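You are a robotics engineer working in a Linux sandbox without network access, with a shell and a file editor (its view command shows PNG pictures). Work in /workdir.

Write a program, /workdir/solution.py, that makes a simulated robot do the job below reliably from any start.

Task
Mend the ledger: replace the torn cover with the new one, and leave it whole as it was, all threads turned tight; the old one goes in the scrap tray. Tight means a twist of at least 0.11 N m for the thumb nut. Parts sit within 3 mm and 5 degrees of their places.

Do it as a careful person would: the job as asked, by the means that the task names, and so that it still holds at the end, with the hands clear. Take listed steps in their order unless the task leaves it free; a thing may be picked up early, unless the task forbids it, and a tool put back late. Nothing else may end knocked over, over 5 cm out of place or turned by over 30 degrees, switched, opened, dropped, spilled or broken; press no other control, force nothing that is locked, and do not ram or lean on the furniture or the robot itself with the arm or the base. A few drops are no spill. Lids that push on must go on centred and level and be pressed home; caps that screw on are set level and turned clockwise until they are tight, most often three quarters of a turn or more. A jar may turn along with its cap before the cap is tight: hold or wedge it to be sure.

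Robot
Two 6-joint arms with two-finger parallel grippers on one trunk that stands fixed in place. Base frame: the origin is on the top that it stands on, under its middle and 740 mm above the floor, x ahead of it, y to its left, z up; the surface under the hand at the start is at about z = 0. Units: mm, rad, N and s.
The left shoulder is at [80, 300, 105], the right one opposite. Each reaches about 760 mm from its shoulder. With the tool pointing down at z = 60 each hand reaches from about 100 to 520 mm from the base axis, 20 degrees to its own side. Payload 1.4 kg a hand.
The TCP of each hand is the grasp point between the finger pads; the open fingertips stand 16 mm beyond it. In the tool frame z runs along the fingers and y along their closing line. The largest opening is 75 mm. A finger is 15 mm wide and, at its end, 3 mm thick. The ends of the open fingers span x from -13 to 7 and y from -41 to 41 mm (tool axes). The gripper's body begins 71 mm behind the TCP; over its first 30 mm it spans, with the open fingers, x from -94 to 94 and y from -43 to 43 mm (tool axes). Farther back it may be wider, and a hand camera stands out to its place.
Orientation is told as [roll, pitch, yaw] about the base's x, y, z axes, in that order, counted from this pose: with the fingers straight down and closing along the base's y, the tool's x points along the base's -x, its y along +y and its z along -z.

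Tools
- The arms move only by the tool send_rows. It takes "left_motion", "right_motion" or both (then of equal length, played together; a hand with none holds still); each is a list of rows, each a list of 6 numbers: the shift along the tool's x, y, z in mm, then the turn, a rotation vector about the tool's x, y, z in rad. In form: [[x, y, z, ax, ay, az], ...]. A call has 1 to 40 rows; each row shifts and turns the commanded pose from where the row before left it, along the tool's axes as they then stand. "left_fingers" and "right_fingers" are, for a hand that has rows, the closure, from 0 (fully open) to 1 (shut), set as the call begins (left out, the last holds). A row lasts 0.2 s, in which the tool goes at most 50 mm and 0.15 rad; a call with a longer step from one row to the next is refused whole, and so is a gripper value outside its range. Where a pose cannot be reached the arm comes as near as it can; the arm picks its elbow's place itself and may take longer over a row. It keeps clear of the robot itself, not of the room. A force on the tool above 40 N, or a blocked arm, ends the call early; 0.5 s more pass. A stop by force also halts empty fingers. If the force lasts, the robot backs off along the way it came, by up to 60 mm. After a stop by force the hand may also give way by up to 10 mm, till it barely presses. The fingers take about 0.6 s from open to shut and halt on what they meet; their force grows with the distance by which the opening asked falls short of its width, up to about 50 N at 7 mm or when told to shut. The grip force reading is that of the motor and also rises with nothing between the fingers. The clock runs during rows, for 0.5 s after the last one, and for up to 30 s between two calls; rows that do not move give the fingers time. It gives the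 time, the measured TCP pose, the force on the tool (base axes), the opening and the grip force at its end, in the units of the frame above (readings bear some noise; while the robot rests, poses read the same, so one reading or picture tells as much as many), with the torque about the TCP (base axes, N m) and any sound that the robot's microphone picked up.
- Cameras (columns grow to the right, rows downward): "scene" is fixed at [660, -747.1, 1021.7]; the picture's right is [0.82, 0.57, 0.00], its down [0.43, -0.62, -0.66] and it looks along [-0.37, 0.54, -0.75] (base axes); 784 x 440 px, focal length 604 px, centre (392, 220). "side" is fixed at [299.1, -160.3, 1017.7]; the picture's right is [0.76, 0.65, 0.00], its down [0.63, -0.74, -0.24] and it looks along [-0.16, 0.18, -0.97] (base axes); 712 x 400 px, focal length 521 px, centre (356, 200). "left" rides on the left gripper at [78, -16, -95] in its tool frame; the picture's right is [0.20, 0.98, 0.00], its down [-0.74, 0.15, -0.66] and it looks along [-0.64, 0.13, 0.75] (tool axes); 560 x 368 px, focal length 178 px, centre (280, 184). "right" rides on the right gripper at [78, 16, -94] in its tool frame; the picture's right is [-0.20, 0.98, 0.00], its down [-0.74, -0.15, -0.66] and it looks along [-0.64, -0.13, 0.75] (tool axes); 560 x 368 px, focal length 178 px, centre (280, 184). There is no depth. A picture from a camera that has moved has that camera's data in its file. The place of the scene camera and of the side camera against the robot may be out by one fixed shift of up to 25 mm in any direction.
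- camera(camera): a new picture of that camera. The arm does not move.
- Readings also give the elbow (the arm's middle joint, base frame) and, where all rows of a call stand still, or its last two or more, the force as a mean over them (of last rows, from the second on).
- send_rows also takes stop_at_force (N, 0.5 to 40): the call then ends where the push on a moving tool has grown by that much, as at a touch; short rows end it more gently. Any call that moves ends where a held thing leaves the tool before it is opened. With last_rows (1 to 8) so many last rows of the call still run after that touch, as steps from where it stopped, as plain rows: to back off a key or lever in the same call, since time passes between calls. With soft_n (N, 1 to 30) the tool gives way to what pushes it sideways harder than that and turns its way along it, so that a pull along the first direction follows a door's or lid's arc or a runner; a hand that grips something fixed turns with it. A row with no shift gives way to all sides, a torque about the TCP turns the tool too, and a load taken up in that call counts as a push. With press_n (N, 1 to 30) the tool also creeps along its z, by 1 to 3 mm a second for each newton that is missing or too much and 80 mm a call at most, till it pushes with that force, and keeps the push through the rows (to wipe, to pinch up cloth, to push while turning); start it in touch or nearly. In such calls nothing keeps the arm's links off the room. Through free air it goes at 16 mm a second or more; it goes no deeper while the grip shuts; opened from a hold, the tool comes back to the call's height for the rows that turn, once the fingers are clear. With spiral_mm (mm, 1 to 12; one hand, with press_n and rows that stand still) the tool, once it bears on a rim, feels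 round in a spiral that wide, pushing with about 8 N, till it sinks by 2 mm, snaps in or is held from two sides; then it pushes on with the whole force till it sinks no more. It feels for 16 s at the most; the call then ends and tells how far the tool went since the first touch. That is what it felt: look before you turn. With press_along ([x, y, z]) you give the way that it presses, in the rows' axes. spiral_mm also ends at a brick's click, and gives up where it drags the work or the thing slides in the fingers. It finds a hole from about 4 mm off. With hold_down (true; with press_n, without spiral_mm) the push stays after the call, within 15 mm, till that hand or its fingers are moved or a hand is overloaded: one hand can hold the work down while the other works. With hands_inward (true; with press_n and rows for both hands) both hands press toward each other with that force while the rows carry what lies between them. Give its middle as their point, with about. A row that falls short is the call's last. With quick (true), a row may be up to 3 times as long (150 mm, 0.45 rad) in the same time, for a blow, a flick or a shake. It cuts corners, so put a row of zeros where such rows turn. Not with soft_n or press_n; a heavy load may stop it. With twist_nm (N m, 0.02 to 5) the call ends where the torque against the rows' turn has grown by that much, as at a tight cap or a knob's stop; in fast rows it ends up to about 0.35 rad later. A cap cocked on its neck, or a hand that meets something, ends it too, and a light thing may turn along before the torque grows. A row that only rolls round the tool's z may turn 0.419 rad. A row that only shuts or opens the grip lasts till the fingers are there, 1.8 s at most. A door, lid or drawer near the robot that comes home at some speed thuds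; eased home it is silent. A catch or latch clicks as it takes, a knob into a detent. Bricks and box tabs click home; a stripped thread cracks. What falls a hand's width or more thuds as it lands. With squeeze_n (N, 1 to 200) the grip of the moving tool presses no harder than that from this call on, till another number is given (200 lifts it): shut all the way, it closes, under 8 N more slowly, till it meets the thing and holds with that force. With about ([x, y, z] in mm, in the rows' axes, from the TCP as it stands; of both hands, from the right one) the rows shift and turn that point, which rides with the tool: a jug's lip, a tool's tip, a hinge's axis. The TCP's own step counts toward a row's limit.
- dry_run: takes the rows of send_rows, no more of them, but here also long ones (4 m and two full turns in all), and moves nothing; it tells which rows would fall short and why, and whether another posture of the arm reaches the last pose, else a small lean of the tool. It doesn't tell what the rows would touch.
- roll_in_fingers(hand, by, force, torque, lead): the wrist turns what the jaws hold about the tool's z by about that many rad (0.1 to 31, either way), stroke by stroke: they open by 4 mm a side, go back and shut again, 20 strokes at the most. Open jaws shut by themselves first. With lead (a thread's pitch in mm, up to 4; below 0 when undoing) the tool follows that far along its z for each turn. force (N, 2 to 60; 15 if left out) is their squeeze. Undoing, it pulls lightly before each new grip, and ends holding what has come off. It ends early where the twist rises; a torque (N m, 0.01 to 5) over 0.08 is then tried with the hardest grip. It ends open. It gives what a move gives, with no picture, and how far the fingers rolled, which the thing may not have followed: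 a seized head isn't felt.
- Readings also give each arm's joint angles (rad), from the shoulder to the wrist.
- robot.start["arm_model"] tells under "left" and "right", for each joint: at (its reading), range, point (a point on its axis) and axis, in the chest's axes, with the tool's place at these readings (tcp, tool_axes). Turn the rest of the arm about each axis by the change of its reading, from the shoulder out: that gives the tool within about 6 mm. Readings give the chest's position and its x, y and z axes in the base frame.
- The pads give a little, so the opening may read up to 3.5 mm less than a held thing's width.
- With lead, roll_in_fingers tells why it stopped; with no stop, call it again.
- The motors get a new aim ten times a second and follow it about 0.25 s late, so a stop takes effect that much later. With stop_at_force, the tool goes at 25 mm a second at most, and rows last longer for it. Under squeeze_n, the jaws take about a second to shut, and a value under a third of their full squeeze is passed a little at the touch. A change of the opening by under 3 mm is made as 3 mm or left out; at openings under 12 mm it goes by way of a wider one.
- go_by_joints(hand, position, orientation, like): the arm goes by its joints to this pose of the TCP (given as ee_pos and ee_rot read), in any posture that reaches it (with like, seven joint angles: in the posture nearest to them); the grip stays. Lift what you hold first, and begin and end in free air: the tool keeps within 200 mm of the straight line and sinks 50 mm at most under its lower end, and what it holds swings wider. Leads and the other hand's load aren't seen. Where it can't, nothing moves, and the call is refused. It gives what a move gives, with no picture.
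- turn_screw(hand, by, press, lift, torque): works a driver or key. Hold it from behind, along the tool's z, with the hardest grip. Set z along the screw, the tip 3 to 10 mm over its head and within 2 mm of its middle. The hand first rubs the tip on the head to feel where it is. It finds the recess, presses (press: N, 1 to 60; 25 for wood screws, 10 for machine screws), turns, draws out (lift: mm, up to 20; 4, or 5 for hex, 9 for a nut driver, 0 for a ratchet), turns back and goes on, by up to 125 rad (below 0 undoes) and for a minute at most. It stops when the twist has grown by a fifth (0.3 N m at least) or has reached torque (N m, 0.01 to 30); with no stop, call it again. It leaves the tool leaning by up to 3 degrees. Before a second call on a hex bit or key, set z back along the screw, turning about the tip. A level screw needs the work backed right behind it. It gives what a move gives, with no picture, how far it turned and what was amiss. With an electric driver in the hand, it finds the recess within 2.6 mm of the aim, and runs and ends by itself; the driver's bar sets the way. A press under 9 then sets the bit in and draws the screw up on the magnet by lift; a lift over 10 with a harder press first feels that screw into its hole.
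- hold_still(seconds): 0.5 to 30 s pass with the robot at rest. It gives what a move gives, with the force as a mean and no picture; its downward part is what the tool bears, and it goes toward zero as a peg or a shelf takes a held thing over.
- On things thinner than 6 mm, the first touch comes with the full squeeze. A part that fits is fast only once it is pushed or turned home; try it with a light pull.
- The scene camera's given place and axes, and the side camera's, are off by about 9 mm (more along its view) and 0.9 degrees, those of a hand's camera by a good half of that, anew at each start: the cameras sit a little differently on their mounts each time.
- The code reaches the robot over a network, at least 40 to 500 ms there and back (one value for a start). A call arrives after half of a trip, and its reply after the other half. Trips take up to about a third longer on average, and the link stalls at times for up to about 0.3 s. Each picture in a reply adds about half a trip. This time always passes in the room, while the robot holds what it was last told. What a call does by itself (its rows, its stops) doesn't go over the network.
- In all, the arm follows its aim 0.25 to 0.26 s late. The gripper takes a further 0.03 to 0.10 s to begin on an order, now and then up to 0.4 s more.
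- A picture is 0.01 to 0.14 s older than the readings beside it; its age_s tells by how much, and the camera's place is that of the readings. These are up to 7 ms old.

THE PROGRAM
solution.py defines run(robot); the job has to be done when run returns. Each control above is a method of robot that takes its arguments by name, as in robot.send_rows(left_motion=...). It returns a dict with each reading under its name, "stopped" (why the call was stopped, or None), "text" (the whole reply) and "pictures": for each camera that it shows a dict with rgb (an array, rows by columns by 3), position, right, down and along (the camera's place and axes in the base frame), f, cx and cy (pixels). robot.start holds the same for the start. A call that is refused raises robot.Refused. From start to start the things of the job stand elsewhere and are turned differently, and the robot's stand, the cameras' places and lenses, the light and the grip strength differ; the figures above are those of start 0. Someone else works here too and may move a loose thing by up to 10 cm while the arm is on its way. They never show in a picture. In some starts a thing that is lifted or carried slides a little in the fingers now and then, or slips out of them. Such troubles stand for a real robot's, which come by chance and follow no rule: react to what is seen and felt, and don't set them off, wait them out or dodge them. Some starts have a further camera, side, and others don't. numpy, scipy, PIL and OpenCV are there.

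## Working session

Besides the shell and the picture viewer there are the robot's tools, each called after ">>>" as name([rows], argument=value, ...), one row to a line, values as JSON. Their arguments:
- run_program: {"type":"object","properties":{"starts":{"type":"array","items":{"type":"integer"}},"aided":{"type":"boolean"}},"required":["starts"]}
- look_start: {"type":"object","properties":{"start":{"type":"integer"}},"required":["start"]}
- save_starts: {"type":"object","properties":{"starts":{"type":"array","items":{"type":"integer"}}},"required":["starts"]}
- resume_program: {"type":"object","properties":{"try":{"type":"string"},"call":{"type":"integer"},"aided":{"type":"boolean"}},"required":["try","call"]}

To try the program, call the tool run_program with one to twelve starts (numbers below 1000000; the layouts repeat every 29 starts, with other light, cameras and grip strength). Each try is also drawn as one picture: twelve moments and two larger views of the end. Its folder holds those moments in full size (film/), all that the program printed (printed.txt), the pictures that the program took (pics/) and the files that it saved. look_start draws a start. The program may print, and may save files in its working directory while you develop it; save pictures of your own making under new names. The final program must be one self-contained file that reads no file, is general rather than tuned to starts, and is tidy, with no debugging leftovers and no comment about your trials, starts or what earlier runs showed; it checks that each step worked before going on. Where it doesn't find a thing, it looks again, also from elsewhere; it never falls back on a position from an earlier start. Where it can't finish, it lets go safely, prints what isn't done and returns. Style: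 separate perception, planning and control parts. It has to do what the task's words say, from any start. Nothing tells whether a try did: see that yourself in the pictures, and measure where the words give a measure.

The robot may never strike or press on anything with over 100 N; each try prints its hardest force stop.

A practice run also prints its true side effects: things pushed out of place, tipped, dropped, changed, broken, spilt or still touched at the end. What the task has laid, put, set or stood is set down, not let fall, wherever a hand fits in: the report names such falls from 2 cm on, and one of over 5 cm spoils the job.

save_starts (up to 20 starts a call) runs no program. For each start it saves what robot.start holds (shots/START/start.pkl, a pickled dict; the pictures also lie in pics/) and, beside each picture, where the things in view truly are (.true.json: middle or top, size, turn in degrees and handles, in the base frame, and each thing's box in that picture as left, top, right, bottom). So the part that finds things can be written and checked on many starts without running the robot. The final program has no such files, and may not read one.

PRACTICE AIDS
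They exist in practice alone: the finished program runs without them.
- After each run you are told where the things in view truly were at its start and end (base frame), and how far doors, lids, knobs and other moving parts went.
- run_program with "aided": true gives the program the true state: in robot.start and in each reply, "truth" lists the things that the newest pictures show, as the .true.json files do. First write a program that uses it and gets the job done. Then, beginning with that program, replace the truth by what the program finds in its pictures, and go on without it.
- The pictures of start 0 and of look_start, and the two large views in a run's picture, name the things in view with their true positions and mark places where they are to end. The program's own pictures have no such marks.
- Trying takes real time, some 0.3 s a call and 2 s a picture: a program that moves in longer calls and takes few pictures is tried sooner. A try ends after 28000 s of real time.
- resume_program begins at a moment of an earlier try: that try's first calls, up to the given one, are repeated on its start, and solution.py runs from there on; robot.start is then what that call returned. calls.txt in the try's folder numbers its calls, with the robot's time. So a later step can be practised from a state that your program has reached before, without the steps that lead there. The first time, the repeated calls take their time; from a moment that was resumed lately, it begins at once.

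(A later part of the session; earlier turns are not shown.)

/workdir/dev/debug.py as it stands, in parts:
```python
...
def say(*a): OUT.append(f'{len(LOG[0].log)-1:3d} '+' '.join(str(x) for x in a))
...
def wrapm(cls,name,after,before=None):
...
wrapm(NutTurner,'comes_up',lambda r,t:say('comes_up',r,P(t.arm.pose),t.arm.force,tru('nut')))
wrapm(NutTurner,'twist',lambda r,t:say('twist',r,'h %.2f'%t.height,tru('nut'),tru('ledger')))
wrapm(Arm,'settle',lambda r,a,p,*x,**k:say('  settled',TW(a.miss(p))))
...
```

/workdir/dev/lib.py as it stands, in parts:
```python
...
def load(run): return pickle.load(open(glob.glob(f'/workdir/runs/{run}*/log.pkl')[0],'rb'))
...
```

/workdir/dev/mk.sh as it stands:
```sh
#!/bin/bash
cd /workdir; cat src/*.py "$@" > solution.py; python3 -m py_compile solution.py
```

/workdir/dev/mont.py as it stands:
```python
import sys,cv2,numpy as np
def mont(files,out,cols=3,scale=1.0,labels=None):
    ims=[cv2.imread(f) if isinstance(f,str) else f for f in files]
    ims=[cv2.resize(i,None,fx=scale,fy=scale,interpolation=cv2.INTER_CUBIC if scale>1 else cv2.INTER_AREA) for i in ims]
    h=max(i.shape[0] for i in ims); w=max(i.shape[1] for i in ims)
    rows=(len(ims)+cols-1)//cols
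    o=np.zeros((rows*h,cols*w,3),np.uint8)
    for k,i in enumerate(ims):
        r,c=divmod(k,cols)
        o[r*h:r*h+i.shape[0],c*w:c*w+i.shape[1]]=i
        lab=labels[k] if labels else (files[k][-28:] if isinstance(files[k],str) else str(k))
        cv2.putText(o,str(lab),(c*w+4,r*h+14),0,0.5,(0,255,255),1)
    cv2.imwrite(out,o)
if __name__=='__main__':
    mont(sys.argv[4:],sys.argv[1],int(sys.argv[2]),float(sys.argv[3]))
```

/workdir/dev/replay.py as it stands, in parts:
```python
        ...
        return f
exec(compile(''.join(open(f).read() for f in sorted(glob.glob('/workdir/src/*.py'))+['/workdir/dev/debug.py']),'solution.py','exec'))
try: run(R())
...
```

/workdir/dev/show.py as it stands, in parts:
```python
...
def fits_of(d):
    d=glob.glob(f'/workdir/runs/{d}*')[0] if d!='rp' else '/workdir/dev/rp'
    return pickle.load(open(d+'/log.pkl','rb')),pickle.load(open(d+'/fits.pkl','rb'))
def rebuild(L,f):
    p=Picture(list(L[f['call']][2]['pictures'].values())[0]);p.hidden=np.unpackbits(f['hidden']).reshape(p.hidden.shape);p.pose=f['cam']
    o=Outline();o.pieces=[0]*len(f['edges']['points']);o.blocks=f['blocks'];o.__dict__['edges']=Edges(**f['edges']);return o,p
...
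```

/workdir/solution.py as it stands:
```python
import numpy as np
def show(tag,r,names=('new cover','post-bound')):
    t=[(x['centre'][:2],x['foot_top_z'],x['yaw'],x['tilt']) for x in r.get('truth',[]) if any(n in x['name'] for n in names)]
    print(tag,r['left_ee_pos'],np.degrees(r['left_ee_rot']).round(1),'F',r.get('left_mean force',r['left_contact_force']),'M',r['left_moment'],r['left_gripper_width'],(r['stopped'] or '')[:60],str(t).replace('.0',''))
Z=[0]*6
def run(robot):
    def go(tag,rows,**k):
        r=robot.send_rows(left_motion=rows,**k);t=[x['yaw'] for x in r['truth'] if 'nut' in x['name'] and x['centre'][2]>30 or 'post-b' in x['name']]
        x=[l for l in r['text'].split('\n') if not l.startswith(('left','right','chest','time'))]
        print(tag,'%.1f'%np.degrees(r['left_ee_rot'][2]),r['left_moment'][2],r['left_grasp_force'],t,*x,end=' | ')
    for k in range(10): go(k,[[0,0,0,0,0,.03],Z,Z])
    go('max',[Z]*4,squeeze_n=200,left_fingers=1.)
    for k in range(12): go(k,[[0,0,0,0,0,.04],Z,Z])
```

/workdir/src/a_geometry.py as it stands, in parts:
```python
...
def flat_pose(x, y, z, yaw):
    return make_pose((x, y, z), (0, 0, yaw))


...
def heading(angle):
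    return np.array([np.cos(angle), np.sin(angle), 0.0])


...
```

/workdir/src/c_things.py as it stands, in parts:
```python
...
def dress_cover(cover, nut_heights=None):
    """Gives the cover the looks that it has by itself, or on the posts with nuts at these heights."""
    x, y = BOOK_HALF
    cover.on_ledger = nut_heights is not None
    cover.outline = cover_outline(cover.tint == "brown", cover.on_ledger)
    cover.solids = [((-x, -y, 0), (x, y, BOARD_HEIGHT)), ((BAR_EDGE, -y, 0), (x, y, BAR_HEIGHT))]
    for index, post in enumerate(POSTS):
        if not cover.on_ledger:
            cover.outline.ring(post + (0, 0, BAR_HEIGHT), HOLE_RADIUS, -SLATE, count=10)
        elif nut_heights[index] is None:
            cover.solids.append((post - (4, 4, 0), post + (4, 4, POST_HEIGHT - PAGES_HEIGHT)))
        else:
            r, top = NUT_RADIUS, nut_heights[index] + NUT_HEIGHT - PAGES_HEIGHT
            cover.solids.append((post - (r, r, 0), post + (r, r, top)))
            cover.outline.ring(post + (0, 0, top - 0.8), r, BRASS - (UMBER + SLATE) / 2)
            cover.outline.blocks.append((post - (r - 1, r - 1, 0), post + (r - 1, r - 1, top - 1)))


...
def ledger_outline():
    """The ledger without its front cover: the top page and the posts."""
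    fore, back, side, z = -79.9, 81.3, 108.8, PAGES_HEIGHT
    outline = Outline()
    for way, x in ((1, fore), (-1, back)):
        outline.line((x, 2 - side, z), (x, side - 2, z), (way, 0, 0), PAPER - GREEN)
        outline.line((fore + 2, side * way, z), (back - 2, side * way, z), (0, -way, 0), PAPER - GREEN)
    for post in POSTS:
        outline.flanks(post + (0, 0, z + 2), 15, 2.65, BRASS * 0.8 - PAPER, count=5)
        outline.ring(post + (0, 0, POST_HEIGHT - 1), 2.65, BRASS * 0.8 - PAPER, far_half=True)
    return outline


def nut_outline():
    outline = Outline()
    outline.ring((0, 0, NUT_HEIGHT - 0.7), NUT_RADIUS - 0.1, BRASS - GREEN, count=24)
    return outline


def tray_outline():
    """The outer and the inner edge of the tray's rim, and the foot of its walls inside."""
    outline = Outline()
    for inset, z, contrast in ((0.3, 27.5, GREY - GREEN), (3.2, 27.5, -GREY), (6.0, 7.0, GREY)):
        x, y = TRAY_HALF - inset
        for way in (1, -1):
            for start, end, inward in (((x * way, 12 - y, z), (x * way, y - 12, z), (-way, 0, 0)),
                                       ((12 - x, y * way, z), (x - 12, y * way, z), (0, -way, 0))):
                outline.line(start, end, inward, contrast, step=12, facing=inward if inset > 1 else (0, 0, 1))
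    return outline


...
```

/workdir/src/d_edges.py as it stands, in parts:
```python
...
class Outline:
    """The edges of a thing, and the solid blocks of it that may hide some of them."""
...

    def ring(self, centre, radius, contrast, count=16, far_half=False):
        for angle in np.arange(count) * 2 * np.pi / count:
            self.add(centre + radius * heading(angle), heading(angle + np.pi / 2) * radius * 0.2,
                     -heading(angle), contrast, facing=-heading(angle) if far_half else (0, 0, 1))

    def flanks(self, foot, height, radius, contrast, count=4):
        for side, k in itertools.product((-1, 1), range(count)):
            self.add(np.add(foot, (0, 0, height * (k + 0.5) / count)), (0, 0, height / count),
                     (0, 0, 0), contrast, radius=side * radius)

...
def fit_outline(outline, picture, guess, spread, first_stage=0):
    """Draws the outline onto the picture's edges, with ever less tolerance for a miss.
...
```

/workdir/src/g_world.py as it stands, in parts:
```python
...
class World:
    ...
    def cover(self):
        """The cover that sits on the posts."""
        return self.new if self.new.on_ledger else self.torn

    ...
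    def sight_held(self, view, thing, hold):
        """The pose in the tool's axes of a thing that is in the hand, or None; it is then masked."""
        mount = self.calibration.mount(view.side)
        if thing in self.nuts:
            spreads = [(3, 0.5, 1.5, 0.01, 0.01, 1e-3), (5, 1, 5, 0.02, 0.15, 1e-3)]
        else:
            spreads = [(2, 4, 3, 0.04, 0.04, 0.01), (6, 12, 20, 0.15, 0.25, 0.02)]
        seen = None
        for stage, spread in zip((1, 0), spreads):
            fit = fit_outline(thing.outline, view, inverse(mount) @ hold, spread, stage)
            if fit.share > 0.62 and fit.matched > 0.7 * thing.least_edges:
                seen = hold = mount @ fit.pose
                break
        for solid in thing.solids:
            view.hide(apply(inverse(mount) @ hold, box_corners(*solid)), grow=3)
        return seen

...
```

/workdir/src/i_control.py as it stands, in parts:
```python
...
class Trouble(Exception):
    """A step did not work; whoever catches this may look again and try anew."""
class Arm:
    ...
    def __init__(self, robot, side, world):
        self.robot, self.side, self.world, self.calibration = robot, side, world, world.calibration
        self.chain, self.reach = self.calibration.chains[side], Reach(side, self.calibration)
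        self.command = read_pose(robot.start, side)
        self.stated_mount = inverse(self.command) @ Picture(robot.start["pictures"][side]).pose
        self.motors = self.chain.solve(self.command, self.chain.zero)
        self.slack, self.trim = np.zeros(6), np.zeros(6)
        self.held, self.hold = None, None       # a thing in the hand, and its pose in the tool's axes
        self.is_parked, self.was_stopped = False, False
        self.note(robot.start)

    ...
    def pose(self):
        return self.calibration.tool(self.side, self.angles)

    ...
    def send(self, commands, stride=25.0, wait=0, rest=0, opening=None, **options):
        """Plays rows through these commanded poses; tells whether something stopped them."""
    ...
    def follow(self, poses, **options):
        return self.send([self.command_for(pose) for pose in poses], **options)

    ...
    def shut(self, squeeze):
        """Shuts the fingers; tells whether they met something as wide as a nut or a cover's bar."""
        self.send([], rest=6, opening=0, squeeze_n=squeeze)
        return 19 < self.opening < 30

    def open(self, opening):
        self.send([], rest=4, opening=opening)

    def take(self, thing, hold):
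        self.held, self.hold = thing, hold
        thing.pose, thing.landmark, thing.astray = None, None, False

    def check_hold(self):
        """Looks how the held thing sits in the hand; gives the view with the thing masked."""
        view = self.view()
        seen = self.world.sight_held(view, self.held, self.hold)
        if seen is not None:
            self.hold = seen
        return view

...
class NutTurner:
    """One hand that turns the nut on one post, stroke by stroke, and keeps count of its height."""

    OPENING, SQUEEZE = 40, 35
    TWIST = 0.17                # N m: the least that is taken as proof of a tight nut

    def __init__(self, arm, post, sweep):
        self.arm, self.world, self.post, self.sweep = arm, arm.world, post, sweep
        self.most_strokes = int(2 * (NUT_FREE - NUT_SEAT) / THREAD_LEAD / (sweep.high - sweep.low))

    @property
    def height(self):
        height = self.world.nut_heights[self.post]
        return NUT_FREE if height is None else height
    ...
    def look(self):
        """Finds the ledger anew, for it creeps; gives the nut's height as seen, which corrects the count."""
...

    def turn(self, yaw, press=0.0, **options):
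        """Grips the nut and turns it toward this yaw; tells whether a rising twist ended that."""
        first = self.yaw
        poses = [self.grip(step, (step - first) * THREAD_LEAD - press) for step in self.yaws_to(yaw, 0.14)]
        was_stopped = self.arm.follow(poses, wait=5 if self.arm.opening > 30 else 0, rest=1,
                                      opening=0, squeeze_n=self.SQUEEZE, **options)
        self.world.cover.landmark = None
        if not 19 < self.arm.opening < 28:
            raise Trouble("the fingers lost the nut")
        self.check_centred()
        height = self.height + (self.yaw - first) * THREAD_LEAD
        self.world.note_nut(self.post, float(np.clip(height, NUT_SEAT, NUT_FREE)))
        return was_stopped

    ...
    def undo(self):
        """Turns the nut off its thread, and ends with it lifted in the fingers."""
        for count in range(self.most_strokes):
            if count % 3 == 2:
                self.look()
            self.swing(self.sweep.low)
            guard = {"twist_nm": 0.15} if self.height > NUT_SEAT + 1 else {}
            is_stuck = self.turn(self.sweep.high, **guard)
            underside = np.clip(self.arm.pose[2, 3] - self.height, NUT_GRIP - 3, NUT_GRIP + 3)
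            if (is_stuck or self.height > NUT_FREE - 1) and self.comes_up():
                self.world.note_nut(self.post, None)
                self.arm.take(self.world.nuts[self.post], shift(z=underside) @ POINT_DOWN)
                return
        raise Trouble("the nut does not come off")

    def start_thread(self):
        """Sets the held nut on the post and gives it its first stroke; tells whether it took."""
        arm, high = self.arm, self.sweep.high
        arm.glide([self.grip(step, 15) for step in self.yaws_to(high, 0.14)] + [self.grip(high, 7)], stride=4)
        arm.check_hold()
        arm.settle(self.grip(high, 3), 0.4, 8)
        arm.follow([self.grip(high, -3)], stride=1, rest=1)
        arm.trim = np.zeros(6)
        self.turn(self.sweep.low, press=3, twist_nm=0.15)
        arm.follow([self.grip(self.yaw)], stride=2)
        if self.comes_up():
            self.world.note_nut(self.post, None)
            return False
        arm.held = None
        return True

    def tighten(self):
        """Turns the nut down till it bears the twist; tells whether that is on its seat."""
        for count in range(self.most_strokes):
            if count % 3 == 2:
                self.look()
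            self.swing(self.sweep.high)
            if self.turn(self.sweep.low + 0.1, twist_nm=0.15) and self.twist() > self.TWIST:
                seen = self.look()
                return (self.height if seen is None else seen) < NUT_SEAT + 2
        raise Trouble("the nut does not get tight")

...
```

View /workdir/view/m.png

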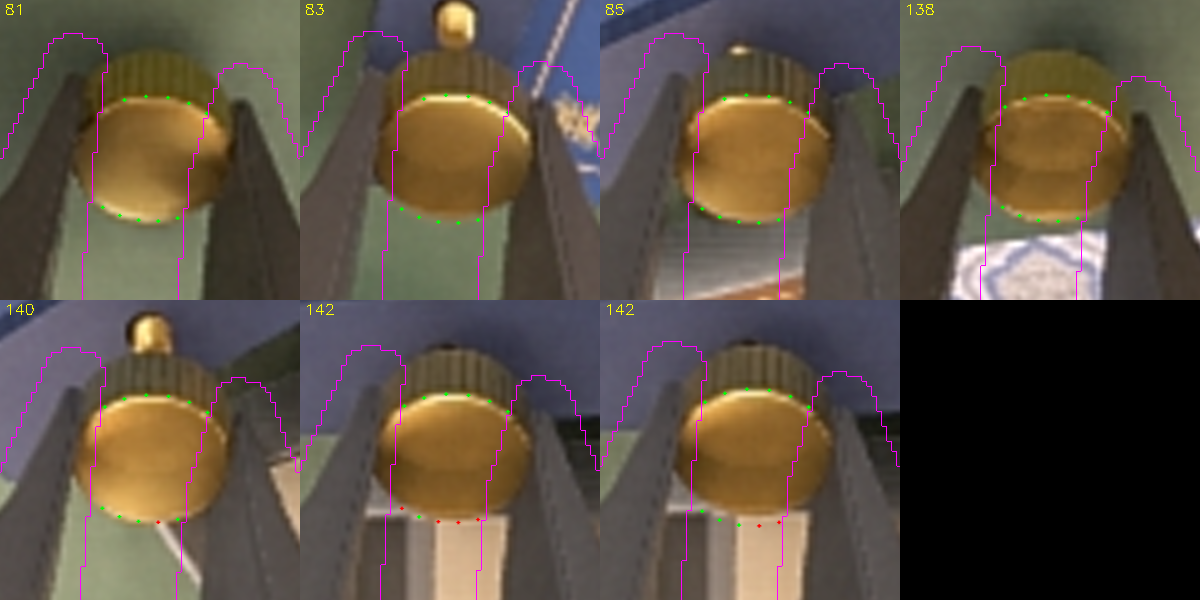

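```bash
cd /workdir/dev && python3 - <<'E'
from lib import *
L=load('017_start4')
print([(k.get('squeeze_n'),r['left_grasp_force']) for n,k,r in L if 'squeeze_n' in k and 'left_motion' in k])
E
```

```text
[(45, 42.6), (30, 26.9), (35, 32.2), (35, 31.3), (35, 31.6), (35, 31.9), (35, 31.1), (35, 32.7), (35, 31.9), (35, 30.0), (35, 31.7), (35, 31.0), (30, 26.0), (35, 31.5), (35, 29.9), (35, 31.1), (35, 31.8), (35, 31.5), (35, 30.9), (35, 31.0), (35, 31.9), (35, 31.2), (35, 30.7), (35, 31.6)]
```

```bash
cd /workdir/dev && cat > z4.py <<'E'
from show import *
def ring2(far,near,r=11.9,z=12.3):
    o=Outline()
    for a in np.arange(24)*2*np.pi/24:
        for way,c in((-1,far),(1,near)):
            o.add((0,0,z)+r*heading(a),heading(a+np.pi/2)*r*.2,-heading(a),c,facing=way*heading(a)-(0,0,.15*way))
    return o
V={'old':nut_outline(),'A':ring2((1,0,-1),BRASS-GREEN),'B':ring2((1,.3,-1),(1,.6,0)),'C':ring2((1,0,-1),(1,0,-1)),'D':ring2((1,0.2,-.8),(1,.3,-.5))}
res={k:{} for k in V}
for run in('013_start4','013_start5','017'):
    L,F=fits_of(run);done=set()
    for f in F:
        if len(f['edges']['points'])==24 and f['share']>.6 and f['call'] not in done and f['call']>0:
            done.add(f['call']);o,p=rebuild(L,f);z=(p.pose@f['pose'])[2,3]
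            kind='held' if f['spread'][1]==.5 and f['spread'][0]==3 else 'post' if f['spread'][0]==.5 else 'table'
            for k,o in V.items():
                g=fit_outline(o,p,f['pose'],(2,2,8,.004,.004,1e-3),1)
                d=(p.pose@g.pose)[2,3]-(0 if kind=='table' else z)
                g2=fit_outline(o,p,f['pose'],(2,2,.01,.004,.004,1e-3),1);e=np.linalg.norm((p.pose@g2.pose)[:2,3]-(p.pose@f['pose'])[:2,3])
                res[k].setdefault(kind,[]).append((g.matched,g.share,d,e))
for k in V:
    for kind,a in res[k].items(): a=np.array(a);print(k,kind,len(a),'mean',a.mean(0),'min share %.2f'%a[:,1].min(),'sd z %.2f'%a[:,2].std())
E
python3 z4.py
```

```text
old post 28 mean [21.96  0.97  0.67  0.05] min share 0.88 sd z 0.89
old held 14 mean [10.07  0.95  1.2   0.17] min share 0.64 sd z 1.16
old table 9 mean [23.44  0.98  0.09  0.01] min share 0.88 sd z 1.18
A post 28 mean [21.82  0.98  0.5   0.1 ] min share 0.92 sd z 0.80
A held 14 mean [10.57  1.    0.31  0.21] min share 1.00 sd z 1.00
A table 9 mean [23.33  0.99  1.8   0.16] min share 0.91 sd z 1.71
B post 28 mean [21.75  0.98  0.54  0.08] min share 0.91 sd z 0.79
B held 14 mean [10.36  0.98  0.6   0.17] min share 0.70 sd z 0.64
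B table 9 mean [23.44  1.    0.84  0.09] min share 1.00 sd z 1.28
C post 28 mean [20.71  0.94  0.44  0.15] min share 0.83 sd z 1.23
C held 14 mean [10.57  0.99  0.68  0.28] min share 0.92 sd z 1.29
C table 9 mean [23.56  1.    3.11  0.23] min share 1.00 sd z 2.19
D post 28 mean [21.79  0.98  0.6   0.08] min share 0.91 sd z 0.80
D held 14 mean [10.36  0.98  0.83  0.17] min share 0.70 sd z 0.67
D table 9 mean [23.44  1.    0.8   0.07] min share 1.00 sd z 1.23
```

```bash
cd /workdir && cat > dev/ed.py <<'E'
def sub(f,a,b,n=1):
    s=open(f).read();assert s.count(a)>=1,(f,a);open(f,'w').write(s.replace(a,b) if n==0 else s.replace(a,b,n))
def cut(f,a,b,new):
    """Replaces from the start of a up to the start of b (or the end if b is None)."""
    s=open(f).read();i=s.index(a);k=len(s) if b is None else s.index(b,i);open(f,'w').write(s[:i]+new+s[k:])
A,B,C,D,E,F,G,H,I,J=['/workdir/src/'+n+'.py' for n in 'a_geometry b_kinematics c_things d_edges e_search f_calibration g_world h_planning i_control j_task'.split()]
E
python3 - <<'X'
import sys;sys.path.insert(0,'dev')
from ed import *
cut(D,'    def ring(self','    def flanks','''    def ring(self, centre, radius, contrast, count=16, half=0):
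        """A level circle: all of it, or just its half near the eye (1) or far from it (-1)."""
        for angle in np.arange(count) * 2 * np.pi / count:
            self.add(centre + radius * heading(angle), heading(angle + np.pi / 2) * radius * 0.2,
                     -heading(angle), contrast,
                     facing=half * (heading(angle) - (0, 0, 0.15)) if half else (0, 0, 1))

''')
sub(C,"far_half=True","half=-1")
cut(C,'def nut_outline','def tray_outline','''def nut_outline():
    outline = Outline()
    draw_nut(outline, np.zeros(3), 24)
    return outline


def draw_nut(outline, foot, count):
    """The rim of a nut's top: brighter than its own side, and more golden than anything behind it."""
    for half, contrast in ((1, BRASS - GREEN), (-1, (1, 0.1, -1))):
        outline.ring(foot + (0, 0, NUT_HEIGHT - 0.7), NUT_RADIUS - 0.1, contrast, count, half)


''')
sub(C,"            cover.outline.ring(post + (0, 0, top - 0.8), r, BRASS - (UMBER + SLATE) / 2)\n","            draw_nut(cover.outline, post + (0, 0, top - NUT_HEIGHT), 16)\n")
cut(G,'''        if thing in self.nuts:
            spreads = [(3''','        seen = None','''        if thing in self.nuts:
            spreads = [(0.5, 0.3, 1.5, 1e-3, 1e-3, 1e-3), (3, 1, 5, 1e-3, 1e-3, 1e-3)]
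        else:
            spreads = [(2, 4, 3, 0.04, 0.04, 0.01), (6, 12, 20, 0.15, 0.25, 0.02)]
''')
sub(I,'''        self.held, self.hold = thing, hold
''','''        self.held, self.hold, self.first_hold = thing, hold, hold
''')
sub(I,'''        self.held, self.hold = None, None       # a thing in the hand, and its pose in the tool's axes
''','''        self.held = None
        self.hold = self.first_hold = None      # the held thing in the tool's axes: now, and as taken
''')
sub(I,'''        seen = self.world.sight_held(view, self.held, self.hold)
''','''        guess = self.first_hold if self.held in self.world.nuts else self.hold
        seen = self.world.sight_held(view, self.held, guess)
''')
sub(I,'''    OPENING, SQUEEZE = 40, 35
    TWIST = 0.17                # N m: the least that is taken as proof of a tight nut
''','''    OPENING, SQUEEZE, HARDEST = 40, 40, 200
    GUARD = 0.11                # a stroke ends where the twist grows by so many N m
    AIM, PROOF = 0.20, 0.15     # N m beyond the friction: what is tried for, and what counts as tight
''')
sub(I,'''/ (sweep.high - sweep.low))
''','''/ (sweep.high - sweep.low))
        self.frictions = []     # the twists read at the ends of free clockwise strokes
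''')
sub(I,"def turn(self, yaw, press=0.0, **options):","def turn(self, yaw, press=0.0, is_guarded=True):")
sub(I,'''        was_stopped = self.arm.follow(poses, wait=5 if self.arm.opening > 30 else 0, rest=1,
                                      opening=0, squeeze_n=self.SQUEEZE, **options)
''','''        force = dict(squeeze_n=self.SQUEEZE, twist_nm=self.GUARD) if is_guarded else dict(squeeze_n=self.HARDEST)
        was_stopped = self.arm.follow(poses, wait=5 if self.arm.opening > 30 else 0, rest=1, opening=0, **force)
''')
sub(I,'''            guard = {"twist_nm": 0.15} if self.height > NUT_SEAT + 1 else {}
            is_stuck = self.turn(self.sweep.high, **guard)
''','''            is_stuck = self.turn(self.sweep.high, is_guarded=self.height > NUT_SEAT + 0.3)
''')
sub(I,"press=3, twist_nm=0.15)","press=3)")
cut(I,'''            if self.turn(self.sweep.low + 0.1''',None,'''            if not self.turn(self.sweep.low + 0.3):
                self.frictions.append(self.arm.moment[2])
            elif self.wind_up() > self.PROOF:
                seen = self.look()
                return (self.height if seen is None else seen) < NUT_SEAT + 2
        raise Trouble("the nut does not get tight")

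    def wind_up(self):
        """Turns on in small steps with the hardest grip; gives the twist that the nut has borne."""
        friction = max(0.02, np.median(self.frictions or [0.04]))
        self.arm.shut(self.HARDEST)
        twists, borne = [], 0.0
        while borne < self.AIM and len(twists) < 14 and self.yaw > self.sweep.low:
            self.arm.send([self.arm.command @ flat_pose(0, 0, 0, 0.025)], rest=2)
            twists.append(self.arm.moment[2] - friction)
            if len(twists) >= 3:
                borne = max(borne, np.median(twists[-3:]))
        return float(borne)
''')
sub('dev/debug.py',"wrapm(NutTurner,'twist',lambda r,t:say('twist',r,","wrapm(NutTurner,'wind_up',lambda r,t:say('twist',r,[x[2]['left_moment'][2] for x in LOG[0].log[-14:] if 'left_moment' in x[2]],t.frictions and np.median(t.frictions),")
X
dev/mk.sh dev/debug.py; python3 -c "import ast;ast.parse(open('solution.py').read())"
```

```text
(no output)
```

>>> run_program(starts=[0,1,2,3,5,6], aided=true)

```text
start 0: the program ran to its end; ended at 1475 s after 555 calls; force stops 0; side effects: none; picture: runs/019_start0/film.png
truly, at the start (base frame, mm): post-bound ledger middle [343.0, 62.0, 23.0], turned 98.0 degrees; new cover middle [252.0, -244.0, 6.0], turned -20.0 degrees; thumb nut middle [403.0, 141.0, 46.0], turned 98.0 degrees; thumb nut middle [264.0, 121.0, 46.0], turned 98.0 degrees; torn cover middle [343.0, 62.0, 33.0], turned 98.0 degrees; scrap top [305.0, 295.0, 4.0], turned 90.0 degrees; scrap tray middle [305.0, 295.0, 14.0], turned 90.0 degrees; pocket volume middle [305.0, -434.0, 62.0], turned 90.0 degrees; pocket volume middle [305.0, -488.0, 62.0], turned 90.0 degrees; sorting stand middle [305.0, -515.0, 19.0], turned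 90.0 degrees; pocket volume middle [305.0, -542.0, 62.0], turned -90.0 degrees; pocket volume middle [305.0, -596.0, 62.0], turned 90.0 degrees
truly, at the end (base frame, mm): post-bound ledger middle [346.0, 64.0, 23.0], turned 96.0 degrees; new cover middle [252.0, -244.0, 6.0], turned -20.0 degrees; thumb nut middle [473.0, 185.0, 7.0], turned -139.0 degrees; thumb nut middle [164.0, 134.0, 7.0], turned 145.0 degrees; torn cover middle [286.0, 251.0, 36.0], turned 91.0 degrees; scrap top [305.0, 295.0, 4.0], turned 90.0 degrees; pocket volume middle [305.0, -434.0, 62.0], turned 90.0 degrees; pocket volume middle [305.0, -488.0, 62.0], turned 90.0 degrees; scrap tray middle [305.0, 295.0, 14.0], turned 90.0 degrees; pocket volume middle [305.0, -542.0, 62.0], turned -90.0 degrees; sorting stand middle [305.0, -515.0, 19.0], turned 90.0 degrees; pocket volume middle [305.0, -596.0, 62.0], turned 90.0 degrees; teak book case middle [285.0, -760.0, 40.0], turned 90.0 degrees
there is no way to carry the thumb nut
the scrap tray is not where it was
there is no room for the torn cover
the scrap tray is not where it was
there is no room for the torn cover
the scrap tray is not where it was
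there is no room for the torn cover
the torn cover is not where it was
the scrap tray is not where it was
there is no room for the torn cover
the scrap tray is not where it was
there is no room for the torn cover
the scrap tray is not where it was
there is no room for the torn cover
Not done: the torn cover is not in the scrap tray; the new cover is not on the ledger; the thumb nuts are not both tight on the new cover
calls 556 sim 1475 real 926 troubles 20

start 1: the program ran to its end; ended at 1116 s after 480 calls; force stops 0; side effects: none; picture: runs/019_start1/film.png
truly, at the start (base frame, mm): post-bound ledger middle [212.0, -33.0, 23.0], turned 79.0 degrees; new cover middle [282.0, -294.0, 6.0], turned 77.0 degrees; thumb nut middle [294.0, 21.0, 46.0], turned 79.0 degrees; thumb nut middle [157.0, 49.0, 46.0], turned 79.0 degrees; torn cover middle [212.0, -33.0, 33.0], turned 79.0 degrees; scrap top [305.0, 245.0, 4.0], turned 90.0 degrees; scrap tray middle [305.0, 245.0, 14.0], turned 90.0 degrees; pocket volume middle [305.0, -484.0, 62.0], turned 90.0 degrees; pocket volume middle [305.0, -538.0, 62.0], turned 90.0 degrees; sorting stand middle [305.0, -565.0, 19.0], turned 90.0 degrees; pocket volume middle [305.0, -592.0, 62.0], turned -90.0 degrees; pocket volume middle [305.0, -646.0, 62.0], turned 90.0 degrees
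truly, at the end (base frame, mm): post-bound ledger middle [213.0, -25.0, 23.0], turned 78.0 degrees; new cover middle [282.0, -294.0, 6.0], turned 77.0 degrees; thumb nut middle [325.0, 89.0, 7.0], turned 96.0 degrees; thumb nut middle [74.0, 121.0, 7.0], turned 152.0 degrees; torn cover middle [287.0, 204.0, 36.0], turned 91.0 degrees; scrap top [305.0, 246.0, 4.0], turned 90.0 degrees; pocket volume middle [305.0, -484.0, 62.0], turned 90.0 degrees; scrap tray middle [305.0, 246.0, 14.0], turned 90.0 degrees; pocket volume middle [305.0, -538.0, 62.0], turned 90.0 degrees; pocket volume middle [305.0, -592.0, 62.0], turned -90.0 degrees; sorting stand middle [305.0, -565.0, 19.0], turned 90.0 degrees; pocket volume middle [305.0, -646.0, 62.0], turned 90.0 degrees
the scrap tray is not where it was
there is no room for the torn cover
the scrap tray is not where it was
there is no room for the torn cover
the scrap tray is not where it was
there is no room for the torn cover
the scrap tray is not where it was
there is no room for the torn cover
the scrap tray is not where it was
there is no room for the torn cover
the scrap tray is not where it was
there is no room for the torn cover
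the scrap tray is not where it was
there is no room for the torn cover
Not done: the torn cover is not in the scrap tray; the new cover is not on the ledger; the thumb nuts are not both tight on the new cover
calls 481 sim 1116 real 762 troubles 18

start 2: the program ran to its end; ended at 920 s after 376 calls; force stops 0; side effects: none; picture: runs/019_start2/film.png
truly, at the start (base frame, mm): post-bound ledger middle [286.0, 126.0, 23.0], turned 98.0 degrees; new cover middle [238.0, -128.0, 6.0], turned -119.0 degrees; thumb nut middle [346.0, 204.0, 46.0], turned 98.0 degrees; thumb nut middle [207.0, 186.0, 46.0], turned 98.0 degrees; torn cover middle [286.0, 126.0, 33.0], turned 98.0 degrees; scrap top [305.0, 395.0, 4.0], turned 90.0 degrees; pocket volume middle [305.0, -334.0, 62.0], turned 90.0 degrees; scrap tray middle [305.0, 395.0, 14.0], turned 90.0 degrees; pocket volume middle [305.0, -388.0, 62.0], turned 90.0 degrees; sorting stand middle [305.0, -415.0, 19.0], turned 90.0 degrees; pocket volume middle [305.0, -442.0, 62.0], turned -90.0 degrees; pocket volume middle [305.0, -496.0, 62.0], turned 90.0 degrees
truly, at the end (base frame, mm): post-bound ledger middle [287.0, 132.0, 23.0], turned 95.0 degrees; new cover middle [238.0, -128.0, 6.0], turned -119.0 degrees; thumb nut middle [452.0, 203.0, 7.0], turned 109.0 degrees; thumb nut middle [222.0, 253.0, 7.0], turned 128.0 degrees; torn cover middle [278.0, 352.0, 37.0], turned 91.0 degrees; scrap top [305.0, 395.0, 4.0], turned 90.0 degrees; pocket volume middle [305.0, -334.0, 62.0], turned 90.0 degrees; pocket volume middle [305.0, -388.0, 62.0], turned 90.0 degrees; pocket volume middle [305.0, -442.0, 62.0], turned -90.0 degrees; scrap tray middle [305.0, 395.0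, 14.0], turned 90.0 degrees; sorting stand middle [305.0, -415.0, 19.0], turned 90.0 degrees; pocket volume middle [305.0, -496.0, 62.0], turned 90.0 degrees; teak book case middle [285.0, -660.0, 40.0], turned 90.0 degrees; picture card middle [-9.0, -660.0, 133.0], turned 91.0 degrees
the scrap tray is not where it was
there is no room for the torn cover
the scrap tray is not where it was
there is no room for the torn cover
the scrap tray is not where it was
there is no room for the torn cover
the scrap tray is not where it was
there is no room for the torn cover
the scrap tray is not where it was
there is no room for the torn cover
the scrap tray is not where it was
there is no room for the torn cover
the scrap tray is not where it was
there is no room for the torn cover
Not done: the torn cover is not in the scrap tray; the new cover is not on the ledger; the thumb nuts are not both tight on the new cover
calls 377 sim 919 real 653 troubles 16

start 3: the program ran to its end; ended at 768 s after 323 calls; force stops 0; side effects: none; picture: runs/019_start3/film.png
truly, at the start (base frame, mm): post-bound ledger middle [284.0, -14.0, 23.0], turned 85.0 degrees; new cover middle [279.0, -272.0, 6.0], turned 161.0 degrees; thumb nut middle [360.0, 50.0, 46.0], turned 85.0 degrees; thumb nut middle [220.0, 61.0, 46.0], turned 85.0 degrees; torn cover middle [284.0, -14.0, 33.0], turned 85.0 degrees; scrap top [255.0, 245.0, 4.0], turned 90.0 degrees; scrap tray middle [255.0, 245.0, 14.0], turned 90.0 degrees; pocket volume middle [255.0, -484.0, 62.0], turned 90.0 degrees; pocket volume middle [255.0, -538.0, 62.0], turned 90.0 degrees; sorting stand middle [255.0, -565.0, 19.0], turned 90.0 degrees; pocket volume middle [255.0, -592.0, 62.0], turned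 -90.0 degrees; pocket volume middle [255.0, -646.0, 62.0], turned 90.0 degrees
truly, at the end (base frame, mm): post-bound ledger middle [286.0, -15.0, 23.0], turned 86.0 degrees; new cover middle [279.0, -272.0, 6.0], turned 161.0 degrees; thumb nut middle [400.0, 101.0, 7.0], turned 162.0 degrees; thumb nut middle [118.0, 79.0, 7.0], turned 73.0 degrees; torn cover middle [235.0, 200.0, 37.0], turned 91.0 degrees; scrap top [255.0, 245.0, 4.0], turned 90.0 degrees; pocket volume middle [255.0, -484.0, 62.0], turned 90.0 degrees; scrap tray middle [255.0, 245.0, 14.0], turned 90.0 degrees; pocket volume middle [255.0, -537.0, 62.0], turned 90.0 degrees; pocket volume middle [256.0, -593.0, 62.0], turned -89.0 degrees; sorting stand middle [255.0, -565.0, 19.0], turned 90.0 degrees; pocket volume middle [255.0, -646.0, 62.0], turned 90.0 degrees
the scrap tray is not where it was
there is no room for the torn cover
the scrap tray is not where it was
there is no room for the torn cover
the torn cover slipped from the left hand
the left arm did not get where it was sent
the scrap tray is not where it was
there is no room for the torn cover
the scrap tray is not where it was
there is no room for the torn cover
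the scrap tray is not where it was
there is no room for the torn cover
Not done: the torn cover is not in the scrap tray; the new cover is not on the ledger; the thumb nuts are not both tight on the new cover
calls 324 sim 768 real 584 troubles 23

start 5: the program ran to its end; ended at 1261 s after 483 calls; force stops 0; side effects: none; picture: runs/019_start5/film.png
truly, at the start (base frame, mm): post-bound ledger middle [241.0, -78.0, 23.0], turned 79.0 degrees; new cover middle [336.0, -324.0, 6.0], turned 1.0 degrees; thumb nut middle [322.0, -23.0, 46.0], turned 79.0 degrees; thumb nut middle [185.0, 3.0, 46.0], turned 79.0 degrees; torn cover middle [241.0, -78.0, 33.0], turned 79.0 degrees; scrap top [305.0, 195.0, 4.0], turned 90.0 degrees; scrap tray middle [305.0, 195.0, 14.0], turned 90.0 degrees; pocket volume middle [305.0, -534.0, 62.0], turned 90.0 degrees; pocket volume middle [305.0, -588.0, 62.0], turned 90.0 degrees; sorting stand middle [305.0, -615.0, 19.0], turned 90.0 degrees; pocket volume middle [305.0, -642.0, 62.0], turned -90.0 degrees; pocket volume middle [305.0, -696.0, 62.0], turned 90.0 degrees
truly, at the end (base frame, mm): post-bound ledger middle [241.0, -81.0, 23.0], turned 80.0 degrees; new cover middle [336.0, -324.0, 6.0], turned 1.0 degrees; thumb nut middle [399.0, 31.0, 7.0], turned 160.0 degrees; thumb nut middle [108.0, 70.0, 7.0], turned 76.0 degrees; torn cover middle [285.0, 151.0, 37.0], turned 91.0 degrees; scrap top [305.0, 195.0, 4.0], turned 90.0 degrees; pocket volume middle [305.0, -535.0, 62.0], turned 90.0 degrees; scrap tray middle [305.0, 195.0, 14.0], turned 90.0 degrees; pocket volume middle [304.0, -589.0, 62.0], turned 89.0 degrees; sorting stand middle [305.0, -615.0, 19.0], turned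 90.0 degrees; pocket volume middle [305.0, -642.0, 62.0], turned -90.0 degrees; pocket volume middle [305.0, -696.0, 62.0], turned 90.0 degrees
the scrap tray is not where it was
there is no room for the torn cover
the scrap tray is not where it was
there is no room for the torn cover
the torn cover is not where it was
the torn cover is not where it was
the scrap tray is not where it was
there is no room for the torn cover
the scrap tray is not where it was
there is no room for the torn cover
the scrap tray is not where it was
there is no room for the torn cover
Not done: the torn cover is not in the scrap tray; the new cover is not on the ledger; the thumb nuts are not both tight on the new cover
calls 484 sim 1261 real 809 troubles 17

start 6: the program ran to its end; ended at 1068 s after 453 calls; force stops 0; side effects: none; picture: runs/019_start6/film.png
truly, at the start (base frame, mm): post-bound ledger middle [224.0, 65.0, 23.0], turned 99.0 degrees; new cover middle [287.0, -247.0, 6.0], turned 131.0 degrees; thumb nut middle [282.0, 145.0, 46.0], turned 99.0 degrees; thumb nut middle [144.0, 123.0, 46.0], turned 99.0 degrees; torn cover middle [224.0, 65.0, 33.0], turned 99.0 degrees; scrap top [305.0, 295.0, 4.0], turned 90.0 degrees; scrap tray middle [305.0, 295.0, 14.0], turned 90.0 degrees; pocket volume middle [305.0, -434.0, 62.0], turned 90.0 degrees; pocket volume middle [305.0, -488.0, 62.0], turned 90.0 degrees; sorting stand middle [305.0, -515.0, 19.0], turned 90.0 degrees; pocket volume middle [305.0, -542.0, 62.0], turned -90.0 degrees; pocket volume middle [305.0, -596.0, 62.0], turned 90.0 degrees
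truly, at the end (base frame, mm): post-bound ledger middle [225.0, 69.0, 23.0], turned 97.0 degrees; new cover middle [287.0, -247.0, 6.0], turned 131.0 degrees; thumb nut middle [394.0, 128.0, 7.0], turned 116.0 degrees; thumb nut middle [45.0, 129.0, 7.0], turned 161.0 degrees; torn cover middle [283.0, 251.0, 37.0], turned 91.0 degrees; scrap top [305.0, 295.0, 4.0], turned 90.0 degrees; pocket volume middle [305.0, -434.0, 62.0], turned 90.0 degrees; pocket volume middle [305.0, -488.0, 62.0], turned 90.0 degrees; scrap tray middle [305.0, 295.0, 14.0], turned 90.0 degrees; pocket volume middle [305.0, -542.0, 62.0], turned -90.0 degrees; sorting stand middle [305.0, -515.0, 19.0], turned 90.0 degrees; pocket volume middle [305.0, -596.0, 62.0], turned 90.0 degrees; teak book case middle [285.0, -760.0, 40.0], turned 90.0 degrees
the scrap tray is not where it was
there is no room for the torn cover
the scrap tray is not where it was
there is no room for the torn cover
the scrap tray is not where it was
there is no room for the torn cover
the scrap tray is not where it was
there is no room for the torn cover
the torn cover slipped from the left hand
the scrap tray is not where it was
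there is no room for the torn cover
the scrap tray is not where it was
there is no room for the torn cover
Not done: the torn cover is not in the scrap tray; the new cover is not on the ledger; the thumb nuts are not both tight on the new cover
calls 454 sim 1068 real 740 troubles 15
```

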